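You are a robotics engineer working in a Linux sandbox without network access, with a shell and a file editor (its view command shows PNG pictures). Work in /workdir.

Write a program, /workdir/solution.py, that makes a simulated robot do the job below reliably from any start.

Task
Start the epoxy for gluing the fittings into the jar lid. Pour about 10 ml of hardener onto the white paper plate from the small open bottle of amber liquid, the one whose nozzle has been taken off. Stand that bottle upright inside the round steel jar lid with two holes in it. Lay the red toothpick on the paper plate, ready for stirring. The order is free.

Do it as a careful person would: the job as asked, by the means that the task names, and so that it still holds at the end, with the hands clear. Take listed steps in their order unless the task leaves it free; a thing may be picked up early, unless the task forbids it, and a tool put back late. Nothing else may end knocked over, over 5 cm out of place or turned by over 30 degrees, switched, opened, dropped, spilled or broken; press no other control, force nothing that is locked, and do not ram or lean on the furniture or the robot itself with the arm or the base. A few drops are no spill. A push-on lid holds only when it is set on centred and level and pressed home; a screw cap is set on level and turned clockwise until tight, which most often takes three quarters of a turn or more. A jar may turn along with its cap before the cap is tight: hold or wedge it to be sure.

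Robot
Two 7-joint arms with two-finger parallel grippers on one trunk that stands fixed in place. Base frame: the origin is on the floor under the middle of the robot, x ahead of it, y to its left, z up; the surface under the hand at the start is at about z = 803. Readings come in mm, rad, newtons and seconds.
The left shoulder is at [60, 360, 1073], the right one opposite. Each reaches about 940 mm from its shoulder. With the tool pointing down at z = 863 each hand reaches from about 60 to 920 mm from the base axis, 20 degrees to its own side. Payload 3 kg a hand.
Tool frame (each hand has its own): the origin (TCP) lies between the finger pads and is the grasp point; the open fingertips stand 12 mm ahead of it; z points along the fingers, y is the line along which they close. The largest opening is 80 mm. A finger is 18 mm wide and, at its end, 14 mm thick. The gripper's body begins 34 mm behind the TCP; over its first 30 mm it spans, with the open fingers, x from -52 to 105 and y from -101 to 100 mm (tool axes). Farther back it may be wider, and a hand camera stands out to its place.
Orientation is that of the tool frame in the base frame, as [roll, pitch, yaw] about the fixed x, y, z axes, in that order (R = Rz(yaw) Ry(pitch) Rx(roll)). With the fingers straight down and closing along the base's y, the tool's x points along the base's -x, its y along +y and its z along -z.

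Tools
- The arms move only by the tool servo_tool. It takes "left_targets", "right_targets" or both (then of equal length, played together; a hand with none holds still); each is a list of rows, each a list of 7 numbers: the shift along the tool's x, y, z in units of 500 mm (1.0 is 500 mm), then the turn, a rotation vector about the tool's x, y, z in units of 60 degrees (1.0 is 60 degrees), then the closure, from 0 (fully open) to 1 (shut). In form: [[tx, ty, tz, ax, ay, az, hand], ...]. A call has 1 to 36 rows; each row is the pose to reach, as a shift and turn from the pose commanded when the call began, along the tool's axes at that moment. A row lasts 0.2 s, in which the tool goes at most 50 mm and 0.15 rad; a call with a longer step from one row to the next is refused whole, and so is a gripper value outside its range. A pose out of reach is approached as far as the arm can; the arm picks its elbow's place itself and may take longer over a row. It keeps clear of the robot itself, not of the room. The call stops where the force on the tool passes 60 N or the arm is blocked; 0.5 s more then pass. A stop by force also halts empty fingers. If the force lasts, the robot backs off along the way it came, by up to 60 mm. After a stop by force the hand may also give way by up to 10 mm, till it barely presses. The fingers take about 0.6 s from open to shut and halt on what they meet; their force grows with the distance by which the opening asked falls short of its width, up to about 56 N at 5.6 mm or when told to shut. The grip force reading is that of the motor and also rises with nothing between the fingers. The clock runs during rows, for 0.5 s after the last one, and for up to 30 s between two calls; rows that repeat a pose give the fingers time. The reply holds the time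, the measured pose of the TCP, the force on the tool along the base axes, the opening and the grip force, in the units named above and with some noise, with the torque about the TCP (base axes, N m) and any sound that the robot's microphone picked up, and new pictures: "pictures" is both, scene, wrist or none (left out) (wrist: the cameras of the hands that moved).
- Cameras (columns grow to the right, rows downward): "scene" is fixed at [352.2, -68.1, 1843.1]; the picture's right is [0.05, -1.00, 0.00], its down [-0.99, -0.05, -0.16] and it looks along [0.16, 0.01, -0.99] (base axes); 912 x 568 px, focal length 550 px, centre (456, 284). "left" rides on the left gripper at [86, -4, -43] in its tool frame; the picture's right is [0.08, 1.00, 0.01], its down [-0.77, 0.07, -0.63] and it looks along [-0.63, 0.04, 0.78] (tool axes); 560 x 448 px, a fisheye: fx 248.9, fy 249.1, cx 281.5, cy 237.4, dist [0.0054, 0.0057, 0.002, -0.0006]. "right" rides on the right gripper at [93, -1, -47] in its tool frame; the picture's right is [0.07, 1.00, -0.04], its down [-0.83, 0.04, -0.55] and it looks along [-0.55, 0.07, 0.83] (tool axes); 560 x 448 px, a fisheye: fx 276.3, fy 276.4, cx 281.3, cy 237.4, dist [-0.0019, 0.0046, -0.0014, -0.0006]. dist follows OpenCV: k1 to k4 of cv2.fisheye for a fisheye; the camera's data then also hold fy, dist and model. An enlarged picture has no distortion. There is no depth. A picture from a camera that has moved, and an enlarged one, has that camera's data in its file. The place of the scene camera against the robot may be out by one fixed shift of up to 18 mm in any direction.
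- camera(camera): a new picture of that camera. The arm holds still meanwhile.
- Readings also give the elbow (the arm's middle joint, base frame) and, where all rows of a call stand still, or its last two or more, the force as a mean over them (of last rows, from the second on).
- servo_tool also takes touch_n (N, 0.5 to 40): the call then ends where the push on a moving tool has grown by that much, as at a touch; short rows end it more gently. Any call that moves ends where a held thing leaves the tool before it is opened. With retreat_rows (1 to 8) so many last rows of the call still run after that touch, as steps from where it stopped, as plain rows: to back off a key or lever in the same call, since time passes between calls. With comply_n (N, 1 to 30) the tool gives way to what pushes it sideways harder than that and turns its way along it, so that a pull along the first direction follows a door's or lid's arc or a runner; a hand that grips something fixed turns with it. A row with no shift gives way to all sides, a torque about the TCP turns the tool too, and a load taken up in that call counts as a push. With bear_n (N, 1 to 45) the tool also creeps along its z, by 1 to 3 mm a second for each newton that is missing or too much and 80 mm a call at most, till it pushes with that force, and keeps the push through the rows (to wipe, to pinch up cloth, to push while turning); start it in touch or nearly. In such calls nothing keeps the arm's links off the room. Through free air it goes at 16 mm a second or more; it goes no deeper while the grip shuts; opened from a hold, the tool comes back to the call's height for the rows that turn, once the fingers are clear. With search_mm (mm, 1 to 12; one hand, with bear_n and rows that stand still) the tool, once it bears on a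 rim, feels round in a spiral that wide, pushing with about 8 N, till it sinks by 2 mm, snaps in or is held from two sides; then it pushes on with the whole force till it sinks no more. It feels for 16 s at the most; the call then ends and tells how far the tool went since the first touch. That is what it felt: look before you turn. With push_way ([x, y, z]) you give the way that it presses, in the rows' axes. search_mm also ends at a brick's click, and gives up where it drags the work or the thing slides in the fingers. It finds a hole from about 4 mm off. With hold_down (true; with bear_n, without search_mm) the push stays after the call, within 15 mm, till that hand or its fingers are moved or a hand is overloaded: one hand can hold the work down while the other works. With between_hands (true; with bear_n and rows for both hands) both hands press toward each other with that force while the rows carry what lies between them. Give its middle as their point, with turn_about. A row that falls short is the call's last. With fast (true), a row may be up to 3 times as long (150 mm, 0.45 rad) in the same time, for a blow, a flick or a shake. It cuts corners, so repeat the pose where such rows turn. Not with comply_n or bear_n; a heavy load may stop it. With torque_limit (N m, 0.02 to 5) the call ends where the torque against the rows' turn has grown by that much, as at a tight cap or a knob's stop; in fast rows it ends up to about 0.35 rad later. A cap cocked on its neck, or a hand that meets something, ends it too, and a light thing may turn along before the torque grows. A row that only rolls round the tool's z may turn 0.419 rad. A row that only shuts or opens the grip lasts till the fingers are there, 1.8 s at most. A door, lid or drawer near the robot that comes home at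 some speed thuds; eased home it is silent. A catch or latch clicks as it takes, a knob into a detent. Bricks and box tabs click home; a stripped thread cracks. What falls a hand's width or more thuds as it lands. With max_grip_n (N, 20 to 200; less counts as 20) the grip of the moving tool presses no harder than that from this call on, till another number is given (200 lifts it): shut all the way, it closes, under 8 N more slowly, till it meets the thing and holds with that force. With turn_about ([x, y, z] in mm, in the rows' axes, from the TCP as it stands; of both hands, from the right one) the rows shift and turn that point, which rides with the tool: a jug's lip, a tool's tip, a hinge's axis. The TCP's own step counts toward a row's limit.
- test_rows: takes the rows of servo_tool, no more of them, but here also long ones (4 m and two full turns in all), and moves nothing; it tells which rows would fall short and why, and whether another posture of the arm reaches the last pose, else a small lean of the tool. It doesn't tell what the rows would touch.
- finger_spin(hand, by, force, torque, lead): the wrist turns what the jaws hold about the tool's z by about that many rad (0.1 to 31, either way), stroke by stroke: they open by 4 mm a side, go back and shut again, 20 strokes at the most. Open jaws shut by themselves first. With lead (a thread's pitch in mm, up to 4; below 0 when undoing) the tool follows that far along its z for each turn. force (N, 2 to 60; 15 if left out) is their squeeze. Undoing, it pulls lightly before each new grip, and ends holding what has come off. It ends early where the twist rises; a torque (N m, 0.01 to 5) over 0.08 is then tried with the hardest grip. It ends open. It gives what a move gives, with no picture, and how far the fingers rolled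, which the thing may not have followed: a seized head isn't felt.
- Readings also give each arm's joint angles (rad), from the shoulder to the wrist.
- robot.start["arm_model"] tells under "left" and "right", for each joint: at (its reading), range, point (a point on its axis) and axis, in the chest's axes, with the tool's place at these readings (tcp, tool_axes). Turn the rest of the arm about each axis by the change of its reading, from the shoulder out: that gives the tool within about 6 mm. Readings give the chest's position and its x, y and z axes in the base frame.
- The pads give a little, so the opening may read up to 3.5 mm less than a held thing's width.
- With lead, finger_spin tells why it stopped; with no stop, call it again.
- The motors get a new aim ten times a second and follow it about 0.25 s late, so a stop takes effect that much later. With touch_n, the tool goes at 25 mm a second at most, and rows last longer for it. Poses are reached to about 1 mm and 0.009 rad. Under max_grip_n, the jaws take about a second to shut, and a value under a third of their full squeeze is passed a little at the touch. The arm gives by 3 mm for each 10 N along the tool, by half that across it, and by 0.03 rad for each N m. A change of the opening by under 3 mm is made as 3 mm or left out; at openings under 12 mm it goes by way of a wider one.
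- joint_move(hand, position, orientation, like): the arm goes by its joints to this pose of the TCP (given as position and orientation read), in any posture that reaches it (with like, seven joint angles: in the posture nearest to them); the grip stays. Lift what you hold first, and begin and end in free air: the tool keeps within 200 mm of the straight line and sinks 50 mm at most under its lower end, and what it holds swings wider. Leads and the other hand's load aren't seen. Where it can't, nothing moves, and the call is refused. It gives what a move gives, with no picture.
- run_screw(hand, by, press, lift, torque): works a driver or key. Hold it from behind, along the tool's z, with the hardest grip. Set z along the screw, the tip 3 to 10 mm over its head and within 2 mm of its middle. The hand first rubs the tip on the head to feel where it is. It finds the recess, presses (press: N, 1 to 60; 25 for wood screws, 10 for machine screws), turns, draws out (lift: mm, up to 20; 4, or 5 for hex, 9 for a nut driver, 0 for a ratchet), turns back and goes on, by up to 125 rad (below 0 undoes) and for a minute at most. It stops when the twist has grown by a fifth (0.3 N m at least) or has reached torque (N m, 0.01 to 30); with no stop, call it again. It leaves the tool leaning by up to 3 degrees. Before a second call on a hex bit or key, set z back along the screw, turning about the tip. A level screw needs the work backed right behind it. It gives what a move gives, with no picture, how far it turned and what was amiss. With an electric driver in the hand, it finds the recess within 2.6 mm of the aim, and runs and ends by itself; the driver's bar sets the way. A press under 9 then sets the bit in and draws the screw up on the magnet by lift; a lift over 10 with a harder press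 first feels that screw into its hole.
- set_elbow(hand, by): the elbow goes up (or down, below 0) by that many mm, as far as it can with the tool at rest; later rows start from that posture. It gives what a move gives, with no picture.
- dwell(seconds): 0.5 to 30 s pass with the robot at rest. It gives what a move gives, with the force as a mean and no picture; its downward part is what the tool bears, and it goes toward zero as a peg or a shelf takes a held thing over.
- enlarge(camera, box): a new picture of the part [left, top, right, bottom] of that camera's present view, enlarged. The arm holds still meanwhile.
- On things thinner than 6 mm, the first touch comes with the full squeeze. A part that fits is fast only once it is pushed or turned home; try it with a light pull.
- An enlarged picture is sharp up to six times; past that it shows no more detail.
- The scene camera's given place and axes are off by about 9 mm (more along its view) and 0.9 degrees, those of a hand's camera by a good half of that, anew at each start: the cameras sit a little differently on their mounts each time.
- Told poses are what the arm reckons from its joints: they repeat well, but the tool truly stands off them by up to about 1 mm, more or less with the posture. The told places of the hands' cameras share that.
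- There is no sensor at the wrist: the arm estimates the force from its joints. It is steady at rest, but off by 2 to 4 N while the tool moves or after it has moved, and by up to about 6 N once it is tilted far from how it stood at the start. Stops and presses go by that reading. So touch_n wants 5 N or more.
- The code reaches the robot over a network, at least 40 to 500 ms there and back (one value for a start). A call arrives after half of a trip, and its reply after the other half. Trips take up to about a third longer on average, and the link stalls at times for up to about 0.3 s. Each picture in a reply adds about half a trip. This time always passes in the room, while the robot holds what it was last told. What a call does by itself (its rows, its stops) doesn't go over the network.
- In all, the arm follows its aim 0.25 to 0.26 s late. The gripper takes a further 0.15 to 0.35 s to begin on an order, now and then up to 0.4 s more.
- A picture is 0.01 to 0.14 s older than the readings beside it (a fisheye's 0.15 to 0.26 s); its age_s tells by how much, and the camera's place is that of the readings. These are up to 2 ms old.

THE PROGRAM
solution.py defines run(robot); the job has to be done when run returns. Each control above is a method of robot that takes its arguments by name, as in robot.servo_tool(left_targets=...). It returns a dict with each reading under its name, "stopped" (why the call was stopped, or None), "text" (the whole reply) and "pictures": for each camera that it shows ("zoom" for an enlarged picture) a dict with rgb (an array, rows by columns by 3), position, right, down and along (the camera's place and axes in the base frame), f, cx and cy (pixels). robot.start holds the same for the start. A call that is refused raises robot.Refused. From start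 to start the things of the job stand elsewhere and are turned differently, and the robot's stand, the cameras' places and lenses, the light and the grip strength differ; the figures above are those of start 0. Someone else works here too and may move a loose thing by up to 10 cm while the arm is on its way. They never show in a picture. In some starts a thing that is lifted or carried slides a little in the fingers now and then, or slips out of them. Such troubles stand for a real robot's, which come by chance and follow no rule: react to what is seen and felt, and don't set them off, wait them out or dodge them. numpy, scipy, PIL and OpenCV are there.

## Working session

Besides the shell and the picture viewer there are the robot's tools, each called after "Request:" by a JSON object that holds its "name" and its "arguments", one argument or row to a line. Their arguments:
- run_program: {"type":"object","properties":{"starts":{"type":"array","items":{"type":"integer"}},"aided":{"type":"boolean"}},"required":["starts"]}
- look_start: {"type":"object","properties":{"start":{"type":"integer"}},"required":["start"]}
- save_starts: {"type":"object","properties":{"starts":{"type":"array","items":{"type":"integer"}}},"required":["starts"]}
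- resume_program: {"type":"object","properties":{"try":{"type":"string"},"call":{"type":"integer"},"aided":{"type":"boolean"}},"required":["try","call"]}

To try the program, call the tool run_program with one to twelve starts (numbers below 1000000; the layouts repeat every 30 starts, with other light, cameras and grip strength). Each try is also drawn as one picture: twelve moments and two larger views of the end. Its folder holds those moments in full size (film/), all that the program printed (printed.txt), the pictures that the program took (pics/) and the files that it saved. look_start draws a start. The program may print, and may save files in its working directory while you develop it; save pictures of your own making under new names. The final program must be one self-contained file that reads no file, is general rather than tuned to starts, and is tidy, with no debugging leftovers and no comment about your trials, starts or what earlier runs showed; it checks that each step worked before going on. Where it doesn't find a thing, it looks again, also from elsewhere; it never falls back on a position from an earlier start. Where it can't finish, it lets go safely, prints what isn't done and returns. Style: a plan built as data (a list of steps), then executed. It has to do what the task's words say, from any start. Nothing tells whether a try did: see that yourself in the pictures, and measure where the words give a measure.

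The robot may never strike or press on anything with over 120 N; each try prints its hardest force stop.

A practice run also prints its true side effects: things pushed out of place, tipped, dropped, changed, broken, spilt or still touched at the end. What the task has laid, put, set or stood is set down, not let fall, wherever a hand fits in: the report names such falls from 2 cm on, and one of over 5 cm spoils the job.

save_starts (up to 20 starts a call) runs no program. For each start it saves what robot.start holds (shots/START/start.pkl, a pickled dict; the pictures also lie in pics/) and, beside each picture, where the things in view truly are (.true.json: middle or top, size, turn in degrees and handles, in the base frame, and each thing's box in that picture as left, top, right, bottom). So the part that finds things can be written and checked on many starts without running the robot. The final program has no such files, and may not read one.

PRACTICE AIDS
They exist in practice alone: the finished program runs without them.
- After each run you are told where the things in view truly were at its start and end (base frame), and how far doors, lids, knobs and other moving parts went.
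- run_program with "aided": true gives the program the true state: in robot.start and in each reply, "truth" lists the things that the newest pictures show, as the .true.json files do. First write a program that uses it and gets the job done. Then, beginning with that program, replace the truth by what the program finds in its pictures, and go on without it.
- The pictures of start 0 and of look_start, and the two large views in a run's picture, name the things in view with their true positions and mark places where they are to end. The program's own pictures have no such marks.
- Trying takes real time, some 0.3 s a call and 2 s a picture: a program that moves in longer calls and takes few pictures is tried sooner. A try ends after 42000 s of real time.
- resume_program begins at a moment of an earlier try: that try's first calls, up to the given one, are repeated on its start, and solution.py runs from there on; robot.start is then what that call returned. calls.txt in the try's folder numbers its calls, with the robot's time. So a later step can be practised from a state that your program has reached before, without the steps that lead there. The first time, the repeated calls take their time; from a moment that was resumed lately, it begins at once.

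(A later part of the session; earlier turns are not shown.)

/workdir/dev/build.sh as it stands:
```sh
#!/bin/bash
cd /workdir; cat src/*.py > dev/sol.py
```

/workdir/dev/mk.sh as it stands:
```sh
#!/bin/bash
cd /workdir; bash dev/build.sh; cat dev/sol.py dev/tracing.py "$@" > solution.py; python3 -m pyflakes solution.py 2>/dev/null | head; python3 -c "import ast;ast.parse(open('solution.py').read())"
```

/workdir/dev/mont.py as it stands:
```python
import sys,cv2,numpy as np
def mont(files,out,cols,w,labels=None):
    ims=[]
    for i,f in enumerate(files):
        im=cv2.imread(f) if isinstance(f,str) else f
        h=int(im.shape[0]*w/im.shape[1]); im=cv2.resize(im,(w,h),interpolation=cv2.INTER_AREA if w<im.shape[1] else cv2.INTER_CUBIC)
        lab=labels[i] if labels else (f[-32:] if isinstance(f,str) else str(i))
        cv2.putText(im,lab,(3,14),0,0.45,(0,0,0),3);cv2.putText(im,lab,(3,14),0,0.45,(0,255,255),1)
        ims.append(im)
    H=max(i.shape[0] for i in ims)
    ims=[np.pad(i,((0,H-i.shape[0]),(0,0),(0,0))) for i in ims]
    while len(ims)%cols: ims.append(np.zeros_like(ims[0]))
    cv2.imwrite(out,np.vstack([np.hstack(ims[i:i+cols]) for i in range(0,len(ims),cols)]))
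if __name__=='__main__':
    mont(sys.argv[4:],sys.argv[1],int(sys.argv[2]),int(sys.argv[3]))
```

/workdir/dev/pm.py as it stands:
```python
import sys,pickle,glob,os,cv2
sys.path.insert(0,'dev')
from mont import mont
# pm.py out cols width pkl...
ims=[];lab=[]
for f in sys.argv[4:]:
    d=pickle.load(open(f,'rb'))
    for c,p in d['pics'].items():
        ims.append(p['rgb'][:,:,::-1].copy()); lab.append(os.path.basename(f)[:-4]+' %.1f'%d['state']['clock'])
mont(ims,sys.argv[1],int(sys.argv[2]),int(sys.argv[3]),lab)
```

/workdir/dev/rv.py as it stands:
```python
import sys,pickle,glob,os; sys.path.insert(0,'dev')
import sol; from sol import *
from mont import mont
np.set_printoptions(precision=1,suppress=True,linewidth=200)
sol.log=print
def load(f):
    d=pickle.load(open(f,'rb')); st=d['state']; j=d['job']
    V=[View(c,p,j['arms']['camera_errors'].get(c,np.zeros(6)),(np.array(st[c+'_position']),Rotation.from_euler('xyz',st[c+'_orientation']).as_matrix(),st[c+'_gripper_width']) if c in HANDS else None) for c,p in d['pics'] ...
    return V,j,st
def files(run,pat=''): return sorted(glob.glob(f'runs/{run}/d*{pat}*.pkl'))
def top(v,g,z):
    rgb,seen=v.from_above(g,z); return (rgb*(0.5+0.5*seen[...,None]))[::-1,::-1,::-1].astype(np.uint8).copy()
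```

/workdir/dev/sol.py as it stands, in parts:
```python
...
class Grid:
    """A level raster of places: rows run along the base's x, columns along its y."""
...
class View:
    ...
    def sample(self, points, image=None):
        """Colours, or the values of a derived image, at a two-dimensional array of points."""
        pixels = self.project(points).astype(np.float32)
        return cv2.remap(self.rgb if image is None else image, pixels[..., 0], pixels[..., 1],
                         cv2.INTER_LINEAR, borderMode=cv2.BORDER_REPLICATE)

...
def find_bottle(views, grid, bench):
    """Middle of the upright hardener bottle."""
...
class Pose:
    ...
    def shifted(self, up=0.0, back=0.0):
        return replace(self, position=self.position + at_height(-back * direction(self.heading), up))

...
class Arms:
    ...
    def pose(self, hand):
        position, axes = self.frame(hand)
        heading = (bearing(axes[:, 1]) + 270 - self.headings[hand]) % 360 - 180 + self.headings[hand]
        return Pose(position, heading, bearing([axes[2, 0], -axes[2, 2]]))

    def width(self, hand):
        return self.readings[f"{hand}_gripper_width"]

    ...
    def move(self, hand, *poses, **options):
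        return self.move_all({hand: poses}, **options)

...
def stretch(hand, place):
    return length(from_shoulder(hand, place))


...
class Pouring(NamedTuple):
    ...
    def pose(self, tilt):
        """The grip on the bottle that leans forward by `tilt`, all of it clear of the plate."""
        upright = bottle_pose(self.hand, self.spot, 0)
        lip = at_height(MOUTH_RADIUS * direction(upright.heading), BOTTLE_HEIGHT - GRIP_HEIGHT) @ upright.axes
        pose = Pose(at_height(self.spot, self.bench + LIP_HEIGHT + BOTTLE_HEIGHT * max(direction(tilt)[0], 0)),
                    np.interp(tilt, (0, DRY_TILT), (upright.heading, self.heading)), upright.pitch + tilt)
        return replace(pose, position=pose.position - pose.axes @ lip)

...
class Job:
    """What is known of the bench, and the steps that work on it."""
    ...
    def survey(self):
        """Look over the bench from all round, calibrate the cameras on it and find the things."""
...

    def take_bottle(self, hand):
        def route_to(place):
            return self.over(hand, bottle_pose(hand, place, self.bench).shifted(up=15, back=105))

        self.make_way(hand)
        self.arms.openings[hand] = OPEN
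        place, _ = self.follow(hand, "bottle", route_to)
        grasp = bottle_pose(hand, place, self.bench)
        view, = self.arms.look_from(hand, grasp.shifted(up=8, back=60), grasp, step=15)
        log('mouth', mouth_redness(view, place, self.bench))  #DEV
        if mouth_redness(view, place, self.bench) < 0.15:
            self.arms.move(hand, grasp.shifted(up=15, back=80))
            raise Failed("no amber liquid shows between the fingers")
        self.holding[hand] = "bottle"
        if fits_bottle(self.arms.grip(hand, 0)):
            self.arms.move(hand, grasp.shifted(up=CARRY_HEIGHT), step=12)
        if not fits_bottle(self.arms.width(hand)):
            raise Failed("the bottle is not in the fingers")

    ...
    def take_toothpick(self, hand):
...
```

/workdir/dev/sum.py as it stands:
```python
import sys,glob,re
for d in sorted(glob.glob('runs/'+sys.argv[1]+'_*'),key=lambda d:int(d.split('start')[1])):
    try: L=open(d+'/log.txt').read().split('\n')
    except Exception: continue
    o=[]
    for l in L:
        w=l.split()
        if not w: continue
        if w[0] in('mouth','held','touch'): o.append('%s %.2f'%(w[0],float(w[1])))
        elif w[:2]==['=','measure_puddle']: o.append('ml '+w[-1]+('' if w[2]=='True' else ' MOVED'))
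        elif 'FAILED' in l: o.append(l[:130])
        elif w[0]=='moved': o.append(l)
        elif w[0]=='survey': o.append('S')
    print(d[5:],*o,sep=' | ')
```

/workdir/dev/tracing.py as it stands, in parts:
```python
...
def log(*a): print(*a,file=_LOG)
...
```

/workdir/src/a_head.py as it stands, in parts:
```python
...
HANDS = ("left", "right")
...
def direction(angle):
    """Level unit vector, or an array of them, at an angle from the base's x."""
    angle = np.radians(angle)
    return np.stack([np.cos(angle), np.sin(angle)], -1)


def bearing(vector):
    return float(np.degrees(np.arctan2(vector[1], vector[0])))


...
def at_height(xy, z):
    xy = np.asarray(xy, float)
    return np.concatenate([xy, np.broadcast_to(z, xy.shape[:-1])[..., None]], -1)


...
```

Request:
{"name": "run_program", "arguments": {
  "starts": [101,104,105,106,107,108,109,110,111,112]
}}

```text
start 101: the program ran to its end; ended at 129 s after 59 calls; force stops 0; side effects: none; picture: runs/021_start101/film.png
truly, at the start (base frame, mm): 
truly, at the end (base frame, mm): 
truly, parts that move: red valve lever turns from 90 (shut) to 0 (open) degrees: 24 at the start, 24 to 24 on the way, 24 at the end

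start 104: the program ran to its end; ended at 120 s after 62 calls; force stops 0; side effects: none; picture: runs/021_start104/film.png
truly, at the start (base frame, mm): epoxy hardener bottle middle [420.0, 98.0, 858.0], turned 110.0 degrees; paper plate middle [644.0, 73.0, 810.0], turned 95.0 degrees; steel jar lid middle [431.0, -287.0, 815.0], turned -90.0 degrees; red toothpick middle [434.0, 219.0, 801.0], turned 30.0 degrees; blue shop towel middle [750.0, -255.0, 811.0], its own corners [[685.0, -198.0, 803.0], [682.0, -209.0, 808.0], [667.0, -220.0, 809.0], [686.0, -198.0, 818.0]], 29% lying open; hardener tip cap middle [520.0, 326.0, 811.0], turned -88.0 degrees; hardener nozzle middle [519.0, 347.0, 821.0], turned -88.0 degrees; resin tip cap middle [866.0, 91.0, 939.0], turned -127.0 degrees; red valve lever middle [760.0, 315.0, 812.0], turned to 24.0 degrees (shut 90.0, open 0.0); wooden mixing stick middle [725.0, -94.0, 800.0], turned 14.0 degrees; brass ball valve middle [747.0, 327.0, 808.0], turned -88.0 degrees; blue toothpick middle [702.0, 375.0, 801.0], turned -138.0 degrees; resin nozzle middle [866.0, 91.0, 925.0], turned -127.0 degrees; wooden mixing stick middle [844.0, -128.0, 800.0], turned 14.0 degrees; green toothpick middle [599.0, 476.0, 801.0], turned -143.0 degrees; epoxy resin bottle middle [866.0, 91.0, 858.0], turned -127.0 degrees
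truly, at the end (base frame, mm): 
truly, parts that move: red valve lever turns from 90 (shut) to 0 (open) degrees: 24 at the start, 24 to 24 on the way, 24 at the end

start 105: the program ran to its end; ended at 206 s after 70 calls; force stops 0; side effects: none; picture: runs/021_start105/film.png
truly, at the start (base frame, mm): epoxy hardener bottle middle [420.0, 154.0, 856.0], turned 80.0 degrees; paper plate middle [481.0, -447.0, 808.0], turned -94.0 degrees; steel jar lid middle [747.0, 1.0, 813.0], turned 9.0 degrees; red toothpick middle [548.0, 7.0, 799.0], turned -144.0 degrees; hardener tip cap middle [538.0, 260.0, 810.0], turned -87.0 degrees; hardener nozzle middle [538.0, 280.0, 819.0], turned -87.0 degrees; blue toothpick middle [647.0, 311.0, 799.0], turned -41.0 degrees; red valve lever middle [778.0, 249.0, 811.0], turned to 24.0 degrees (shut 90.0, open 0.0); brass ball valve middle [766.0, 261.0, 806.0], turned -88.0 degrees; resin tip cap middle [930.0, -6.0, 937.0], turned -61.0 degrees; resin nozzle middle [930.0, -6.0, 923.0], turned -61.0 degrees
truly, at the end (base frame, mm): 
truly, parts that move: red valve lever turns from 90 (shut) to 0 (open) degrees: 24 at the start, 24 to 24 on the way, 24 at the end
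lay_on_plate failed: the move was stopped: stopped in row 14 (right hand): the held thing left the tool; the commanded pose is now the measured one

start 106: the program ran to its end; ended at 129 s after 51 calls; force stops 0; side effects: none; picture: runs/021_start106/film.png
truly, at the start (base frame, mm): epoxy hardener bottle middle [432.0, 142.0, 864.0], turned 101.0 degrees; paper plate middle [484.0, -413.0, 816.0], turned -65.0 degrees; steel jar lid middle [697.0, 19.0, 821.0], turned 45.0 degrees; red toothpick middle [471.0, 37.0, 808.0], turned -116.0 degrees; hardener tip cap middle [491.0, 298.0, 818.0], turned -84.0 degrees; hardener nozzle middle [489.0, 319.0, 827.0], turned -84.0 degrees; red valve lever middle [731.0, 303.0, 819.0], turned to 24.0 degrees (shut 90.0, open 0.0); brass ball valve middle [718.0, 315.0, 815.0], turned -84.0 degrees; blue toothpick middle [640.0, 345.0, 808.0], turned -107.0 degrees; resin tip cap middle [909.0, 41.0, 946.0], turned -49.0 degrees; resin nozzle middle [909.0, 41.0, 932.0], turned -49.0 degrees; green toothpick middle [588.0, 391.0, 808.0], turned -116.0 degrees; epoxy resin bottle middle [909.0, 41.0, 864.0], turned -49.0 degrees; wooden mixing stick middle [759.0, -130.0, 807.0], turned -4.0 degrees; small mixing cup middle [890.0, -80.0, 833.0], turned -51.0 degrees; blue shop towel middle [761.0, -266.0, 818.0], its own corners [[693.0, -213.0, 809.0], [690.0, -225.0, 815.0], [676.0, -237.0, 816.0], [693.0, -213.0, 825.0]], 29% lying open
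truly, at the end (base frame, mm): 
truly, parts that move: red valve lever turns from 90 (shut) to 0 (open) degrees: 24 at the start, 24 to 24 on the way, 24 at the end

start 107: the program ran to its end; ended at 136 s after 57 calls; force stops 0; side effects: none; picture: runs/021_start107/film.png
truly, at the start (base frame, mm): 
truly, at the end (base frame, mm): 
truly, parts that move: red valve lever turns from 90 (shut) to 0 (open) degrees: 24 at the start, 24 to 24 on the way, 24 at the end

start 108: the program ran to its end; ended at 144 s after 51 calls; force stops 0; side effects: none; picture: runs/021_start108/film.png
truly, at the start (base frame, mm): 
truly, at the end (base frame, mm): 
truly, parts that move: red valve lever turns from 90 (shut) to 0 (open) degrees: 24 at the start, 24 to 24 on the way, 24 at the end

start 109: the program ran to its end; ended at 156 s after 57 calls; force stops 0; side effects: none; picture: runs/021_start109/film.png
truly, at the start (base frame, mm): 
truly, at the end (base frame, mm): 
truly, parts that move: red valve lever turns from 90 (shut) to 0 (open) degrees: 24 at the start, 24 to 24 on the way, 24 at the end

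start 110: the program ran to its end; ended at 143 s after 54 calls; force stops 0; side effects: none; picture: runs/021_start110/film.png
truly, at the start (base frame, mm): epoxy hardener bottle middle [548.0, 139.0, 852.0], turned 49.0 degrees; paper plate middle [769.0, -53.0, 804.0], turned -102.0 degrees; steel jar lid middle [530.0, -254.0, 809.0], turned 164.0 degrees; red toothpick middle [617.0, 137.0, 795.0], turned -101.0 degrees; blue shop towel middle [774.0, -329.0, 806.0], its own corners [[717.0, -264.0, 797.0], [712.0, -275.0, 803.0], [696.0, -284.0, 804.0], [718.0, -265.0, 812.0]], 29% lying open; hardener tip cap middle [615.0, 276.0, 806.0], turned -94.0 degrees; hardener nozzle middle [617.0, 297.0, 815.0], turned -94.0 degrees; wooden mixing stick middle [826.0, -229.0, 795.0], turned -6.0 degrees; wooden mixing stick middle [852.0, -213.0, 795.0], turned -6.0 degrees; green toothpick middle [724.0, 358.0, 795.0], turned -65.0 degrees; small mixing cup middle [964.0, -114.0, 821.0], turned -139.0 degrees; brass ball valve middle [841.0, 250.0, 803.0], turned -95.0 degrees; red valve lever middle [852.0, 236.0, 807.0], turned to 24.0 degrees (shut 90.0, open 0.0); steel solvent dish middle [967.0, -358.0, 811.0], turned -134.0 degrees
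truly, at the end (base frame, mm): 
truly, parts that move: red valve lever turns from 90 (shut) to 0 (open) degrees: 24 at the start, 24 to 24 on the way, 24 at the end

start 111: the program ran to its end; ended at 136 s after 69 calls; force stops 0; side effects: none; picture: runs/021_start111/film.png
truly, at the start (base frame, mm): 
truly, at the end (base frame, mm): 
truly, parts that move: red valve lever turns from 90 (shut) to 0 (open) degrees: 24 at the start, 24 to 24 on the way, 24 at the end
lay_on_plate failed: the move was stopped: stopped in row 8 (right hand): the held thing left the tool; the commanded pose is now the measured one

start 112: the program ran to its end; ended at 130 s after 58 calls; force stops 0; side effects: none; picture: runs/021_start112/film.png
truly, at the start (base frame, mm): 
truly, at the end (base frame, mm): epoxy hardener bottle middle [476.0, -304.0, 860.0], turned -153.0 degrees; paper plate middle [582.0, 12.0, 810.0], turned 95.0 degrees; steel jar lid middle [477.0, -303.0, 815.0], turned -168.0 degrees; red toothpick middle [604.0, -24.0, 802.0], turned 35.0 degrees; green toothpick middle [570.0, 376.0, 801.0], turned -38.0 degrees; hardener nozzle middle [483.0, 297.0, 821.0], turned -86.0 degrees; blue toothpick middle [569.0, 318.0, 801.0], turned -35.0 degrees; hardener tip cap middle [484.0, 275.0, 811.0], turned -86.0 degrees; hand brush middle [677.0, -559.0, 818.0], turned -47.0 degrees; sandpaper scrap middle [536.0, 679.0, 800.0], its own corners [[495.0, 673.0, 800.0], [532.0, 637.0, 805.0], [578.0, 684.0, 802.0], [540.0, 720.0, 802.0]], 100% lying open; brass ball valve middle [711.0, 282.0, 808.0], turned -86.0 degrees; red valve lever middle [724.0, 269.0, 812.0], turned to 24.0 degrees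 (shut 90.0, open 0.0); blue shop towel middle [728.0, -300.0, 811.0], its own corners [[662.0, -245.0, 803.0], [659.0, -256.0, 808.0], [645.0, -268.0, 809.0], [663.0, -245.0, 818.0]], 29% lying open; wooden mixing stick middle [731.0, -198.0, 800.0], turned 0.0 degrees; red inlet cap middle [930.0, 583.0, 945.0], turned -86.0 degrees
truly, parts that move: red valve lever turns from 90 (shut) to 0 (open) degrees: 24 at the start, 24 to 24 on the way, 24 at the end
```

```bash
cd /workdir && python3 dev/sum.py 021
```

```text
021_start101 | S | mouth 0.25 | ml 0.46 | ml 9.41 | touch 2.10 | held 0.72 | held 0.80 | S
021_start104 | S | mouth 0.24 | ml 0.00 | ml 9.29 | touch 2.51 | held 0.80 | held 0.81 | S
021_start105 | S | mouth 0.24 | ml 0.00 | ml 9.24 | touch 3.49 | held 0.69 | lay_on_plate FAILED Failed('the move was stopped: stopped in row 14 (right hand): the held thing left the tool; the commanded pose | S | held 0.71 | held 0.91 | S
021_start106 | S | mouth 0.26 | ml 0.00 | ml 9.63 | touch 1.66 | held 0.73 | held 0.84 | S
021_start107 | S | mouth 0.28 | ml 0.00 | ml 10.86 | touch 2.50 | held 0.61 | held 0.61 | S
021_start108 | S | mouth 0.35 | ml 0.00 | ml 9.28 | touch 1.75 | held 0.74 | held 0.85 | S
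021_start109 | S | mouth 0.26 | ml 0.00 | ml 12.21 | touch 8.20 | held 0.64 | held 0.71 | S
021_start110 | S | mouth 0.35 | ml 0.00 | ml 9.46 | touch 1.69 | held 0.64 | held 0.61 | S
021_start111 | S | mouth 0.27 | ml 0.00 | ml 10.04 | touch 4.97 | held 0.58 | held 0.70 | lay_toothpick FAILED Failed('the move was stopped: stopped in row 8 (right hand): the held thing left the tool; the commanded pose | lay_on_plate FAILED Failed('the move was stopped: stopped in row 8 (right hand): the held thing left the tool; the commanded pose  | S
021_start112 | S | mouth 0.34 | ml 0.17 | ml 10.18 | touch 1.70 | held 0.75 | held 0.82 | S
```

```bash
cd /workdir && for s in 105 111; do grep -B5 -A1 -m1 "FAILED" runs/021_start$s/log.txt | cut -c1-110; grep "= survey" runs/021_start$s/log.txt | cut -c1-250; done; grep -E "^tilt" runs/021_start109/log.txt | grep -v "ml 0.00" | sed 's/True//'; grep -E "^   #" runs/021_start109/log.txt | awk '{for(i=1;i<=NF;i++) if($i ~ /^[wg][0-9]/) printf "%s ",$i; printf "| "}' | cut -c1-900
```

```text
   #44 servo_tool t=128.1 (1571) rx7 [547.5, 6.3, 869.5] F[0.3, -0.5, 1.0] w1.0 g29.1 q[2.759, -0.951, -1.97, 
held 0.6917599
= take_toothpick 
lay_on_plate right
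   #45 servo_tool t=132.2 (1578) rx23 [505.5, -281.5, 1007.5] F[0.2, 0.2, -0.6] w0.0 g8.2 q[1.513, -0.7, -1.25
lay_on_plate FAILED Failed('the move was stopped: stopped in row 14 (right hand): the held thing left the tool
let_go
= survey  797.7135172923818 {'plate': array([ 481.1, -445.2]), 'lid': array([747.9,   1.3]), 'bottle': array([421. , 153.5]), 'toothpick': array([548.8,   7.2,  36.4])} ['pour', 'stand', 'lay']
= survey  797.7135172923818 {'plate': array([ 481.8, -445.2]), 'lid': array([745.6,  -0.9]), 'bottle': array([749.4,   2.4]), 'toothpick': array([ 514.9, -227.4,  -20.9])} ['lay']
= survey  797.7135172923818 {'plate': array([ 481.8, -445. ]), 'lid': array([746.1,  -1.2]), 'bottle': array([749.4,   2.4]), 'toothpick': array([ 524.4, -442.2,  -89.2])} []
lay_on_plate right
   #58 servo_tool t=111.6 (1971) rx21 [682.8, -85.4, 932.8] F[0.4, 1.0, -0.9] w1.2 g26.7 q[0.276, 0.55, 0.164,
held 0.70302385
lay_toothpick right [709.5 -52.6 134.9] 793.6293013305416
   #59 servo_tool t=114.0 (1974) rx8 [709.1, -53.2, 813.4] F[1.5, 2.4, 1.3] w0.0 g20.6 q[0.358, 0.852, 0.106, 
lay_toothpick FAILED Failed('the move was stopped: stopped in row 8 (right hand): the held thing left the tool
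lay_on_plate FAILED Failed('the move was stopped: stopped in row 8 (right hand): the held thing left the tool;
= survey  792.6293013305416 {'plate': array([681.8, -85.9]), 'lid': array([ 373. , -426.2]), 'bottle': array([453. , 213.5]), 'toothpick': array([473.6, -57. ,  55.9])} ['pour', 'stand', 'lay']
= survey  792.6293013305416 {'plate': array([681.6, -85.8]), 'lid': array([ 370.9, -423.6]), 'bottle': array([ 371.5, -423. ]), 'toothpick': array([709.8, -57.2, -45.5])} []
tilt 90.9 ml 0.81 flow 0.19 t 67.1 
tilt 91.6 ml 1.43 flow 0.33 t 68.5 
tilt 92.1 ml 2.50 flow 0.59 t 69.9 
tilt 92.3 ml 3.48 flow 0.63 t 71.3 
tilt 92.5 ml 4.69 flow 0.78 t 72.7 
tilt 92.5 ml 5.57 flow 0.75 t 74.0 
tilt 92.6 ml 6.49 flow 0.72 t 75.5 
tilt 92.7 ml 7.52 flow 0.66 t 77.0 
tilt 92.8 ml 8.95 flow 0.79 t 78.3 
w80.0 g0.1 w80.0 g0.1 | w80.0 g0.0 w80.0 g0.1 | w80.0 g0.0 w80.0 g0.0 | | w80.0 g0.0 | w80.0 g0.0 | w80.0 g0.1 | w43.5 g27.6 | w43.5 g27.7 | w43.5 g26.9 | w43.5 g26.9 | w43.5 g27.5 | w43.5 g27.5 | w43.5 g27.0 | w43.5 g27.6 | w43.5 g26.6 | w43.5 g28.1 | w43.5 g27.5 | w43.5 g27.5 | w43.5 g27.7 | w43.5 g27.4 | w43.5 g27.3 | w43.5 g27.2 | w43.5 g27.4 | w43.5 g27.3 | w43.5 g27.4 | w43.5 g27.6 | w43.5 g27.1 | w43.5 g27.9 | w43.5 g27.0 | w43.5 g26.8 | w43.5 g26.9 | w43.5 g27.8 | w43.5 g27.2 | w43.2 g26.9 | w42.6 g23.5 | w42.2 g24.1 | w42.2 g23.0 | w42.2 g23.8 | w42.2 g23.8 | w80.0 g0.1 | w80.0 g0.1 | w80.0 g0.1 | w22.1 g0.1 | w22.1 g0.1 | w22.1 g0.1 | w1.0 g36.0 | w1.0 g36.2 | w1.0 g36.0 | w1.0 g36.0 | w1.0 g36.0 | w13.8 g0.0 | w13.8 g0.1 | w80.0 g0.0 w13.8 g0.1 | w80.0 g0.2 w13.8 g0.1 | w80.0 g0.0 w13.8 g0.1 | | 
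```

View /workdir/runs/021_start111/film.png

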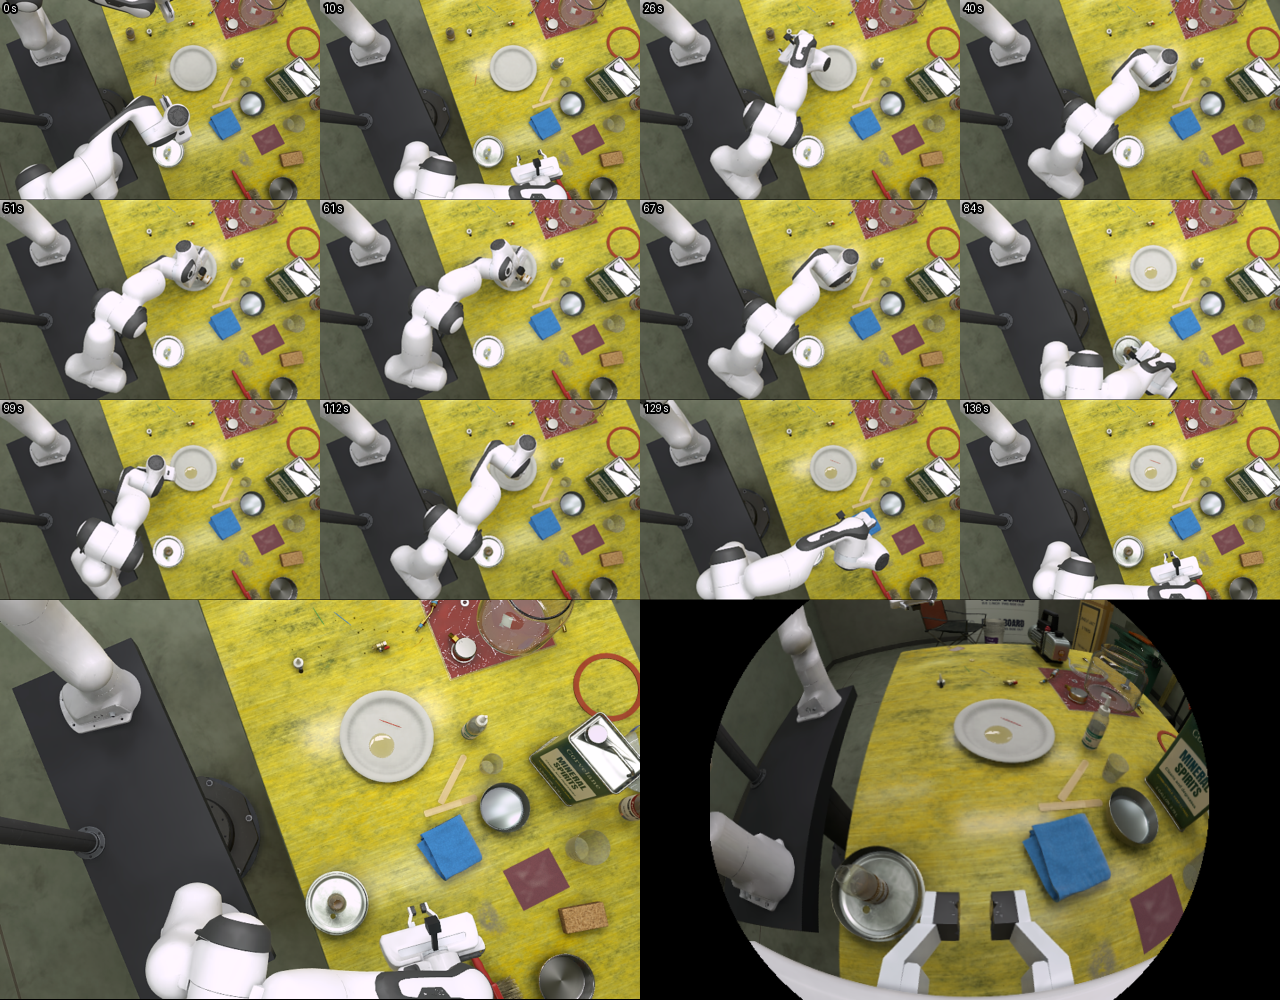

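```bash
cd /workdir && python3 dev/pm.py /tmp/m.png 4 330 $(ls runs/021_start109/d*pour.pkl) $(ls runs/021_start109/d*measure*.pkl) $(ls runs/021_start109/d*stand*.pkl) $(ls runs/021_start111/d*pour.pkl) $(ls runs/021_start111/d*stand*.pkl) $(ls runs/021_start111/d*take_t*.pkl|tail -1) $(ls runs/021_start111/d*lay*.pkl); cat > dev/x_creep.py <<'E'

# ======== dev: does the pinched toothpick creep?
def _run(robot):
    job=Job(robot); job.survey(); A=job.arms
    t=job.places['toothpick']; hand=min(HANDS,key=lambda h:stretch(h,t))
    job.take_toothpick(hand); p=A.pose(hand); o=[]
    for i in range(7):
        try: r=A.move(hand,*([p.shifted(up=100),p.shifted(up=100,back=60),p.shifted(up=30,back=-40),p]*(2 if i else 0)),p,p,pictures='wrist')
        except Failed as e: o.append('LOST t%.0f'%A.readings['clock']); break
        T=[x for x in r['truth'] if 'red toothpick' in str(x)]
        log('truth',T)
        o.append('t%.0f w%.1f'%(A.readings['clock'],A.width(hand)))
    print(*o)
E
bash dev/mk.sh dev/x_creep.py; python3 - <<'E'
import pickle,numpy as np
r=pickle.load(open('/workdir/dev/found.pkl','rb'))
for s in sorted({k[0] for k in r}):
    t=r[s,'t'][:2]; print(s,*['%s%.0f'%(k,np.linalg.norm(r[s,k][:2]-t)) for k in 'blp'],'pl%.0f'%np.linalg.norm(r[s,'p']-r[s,'l']),end=' | ')
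E
```

```text
0 b251 l310 p220 pl409 | 2 b121 l341 p322 pl285 | 3 b237 l279 p594 pl458 | 6 b244 l679 p243 pl552 | 9 b305 l573 p262 pl487 | 10 b184 l399 p152 pl430 | 11 b265 l457 p189 pl363 | 12 b283 l188 p274 pl287 | 13 b183 l596 p227 pl456 | 14 b121 l506 p255 pl417 | 15 b194 l195 p456 pl516 | 16 b112 l224 p448 pl478 | 17 b118 l390 p325 pl374 | 18 b374 l700 p401 pl373 | 19 b373 l351 p287 pl382 | 20 b68 l401 p242 pl312 | 21 b272 l381 p210 pl455 | 22 b217 l502 p169 pl335 | 23 b124 l158 p601 pl480 | 24 b265 l293 p289 pl303 | 25 b222 l477 p249 pl320 | 26 b228 l287 p199 pl392 | 27 b320 l195 p449 pl331 | 28 b195 l562 p290 pl381 | 29 b227 l620 p196 pl440 | 31 b381 l796 p353 pl484 | 34 b231 l561 p182 pl412 | 35 b91 l384 p175 pl456 | 37 b57 l318 p252 pl429 | 38 b101 l319 p445 pl421 | 
```

View /tmp/m.png

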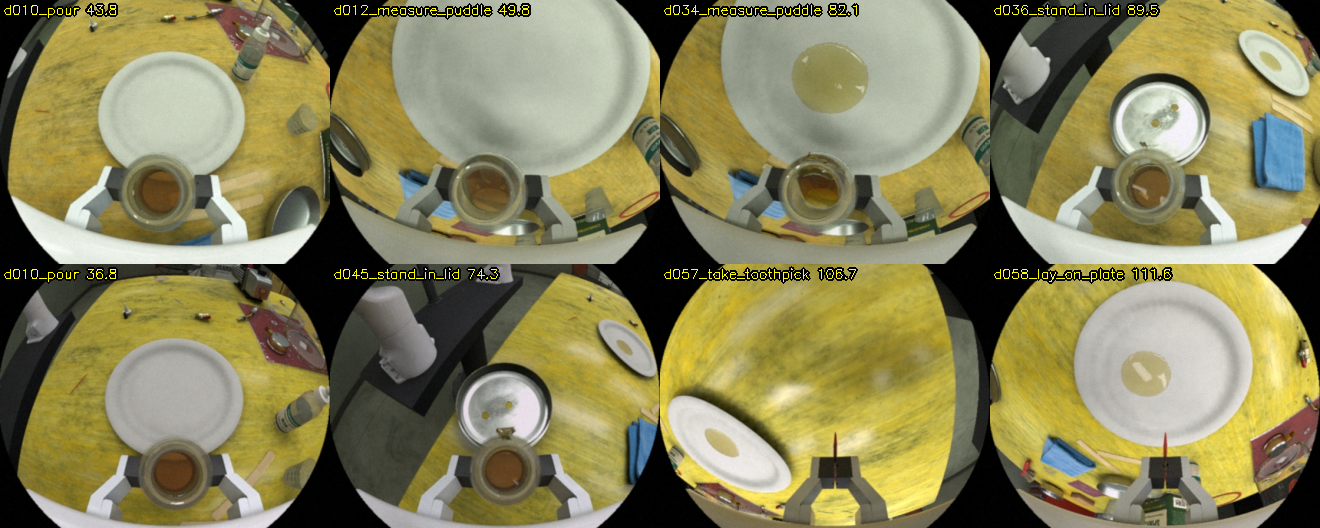

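```bash
cd /workdir && cat > dev/t_prof.py <<'E'
import sys; sys.path.insert(0,'dev')
from rv import *
ims=[]
for r in ('016_start4','016_start12'):
    f=files(r,'levelA')[0]; V,j,st=load(f); v=V[0]; hand=[h for h in HANDS if h!=v.camera][0]
    tcp=np.array(st[hand+'_position']); base=tcp-[0,0,73]
    u,h=np.meshgrid(np.arange(-70,70,.25),np.arange(135,-15,-.25))
    im=v.sample(base+np.stack([u,0*u,h],-1))[...,::-1].astype(np.uint8).copy()
    for z in range(0,130,10): y=int((135-z)*4); cv2.line(im,(150,y),(175,y),(0,0,255),1); cv2.putText(im,str(z),(115,y+4),0,.45,(0,0,255),1)
    ims.append(im)
for r in ('021_start110',):
    f=files(r,'take_bottle')[0]; V,j,st=load(f); v=V[0]; p=find_bottle(V,Grid(j['places']['bottle'],30,2.),j['bench'])
    d=direction(bearing(v.origin[:2]-p)+90)
    im=v.sample(at_height(p+u[...,None]*d,j['bench']+h))[...,::-1].astype(np.uint8).copy(); ims.append(im)
mont(ims,'/tmp/m.png',3,440)
E
python3 dev/t_prof.py; for s in 101 104 105 106 107 108 110 111 112; do grep -E "^   #" runs/021_start$s/log.txt | awk '{for(i=1;i<=NF;i++) if($i ~ /^w4/ && $i!=l) {printf "%s:%s ",$1,$i; l=$i}}'; echo; done
```

```text
#8:w42.6 
#8:w43.2 
#8:w43.5 #32:w42.9 
#8:w44.5 
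#8:w43.4 
#8:w44.0 
#8:w44.1 
#8:w42.9 #10:w42.5 #42:w42.1 #45:w41.7 
#8:w42.8 
```

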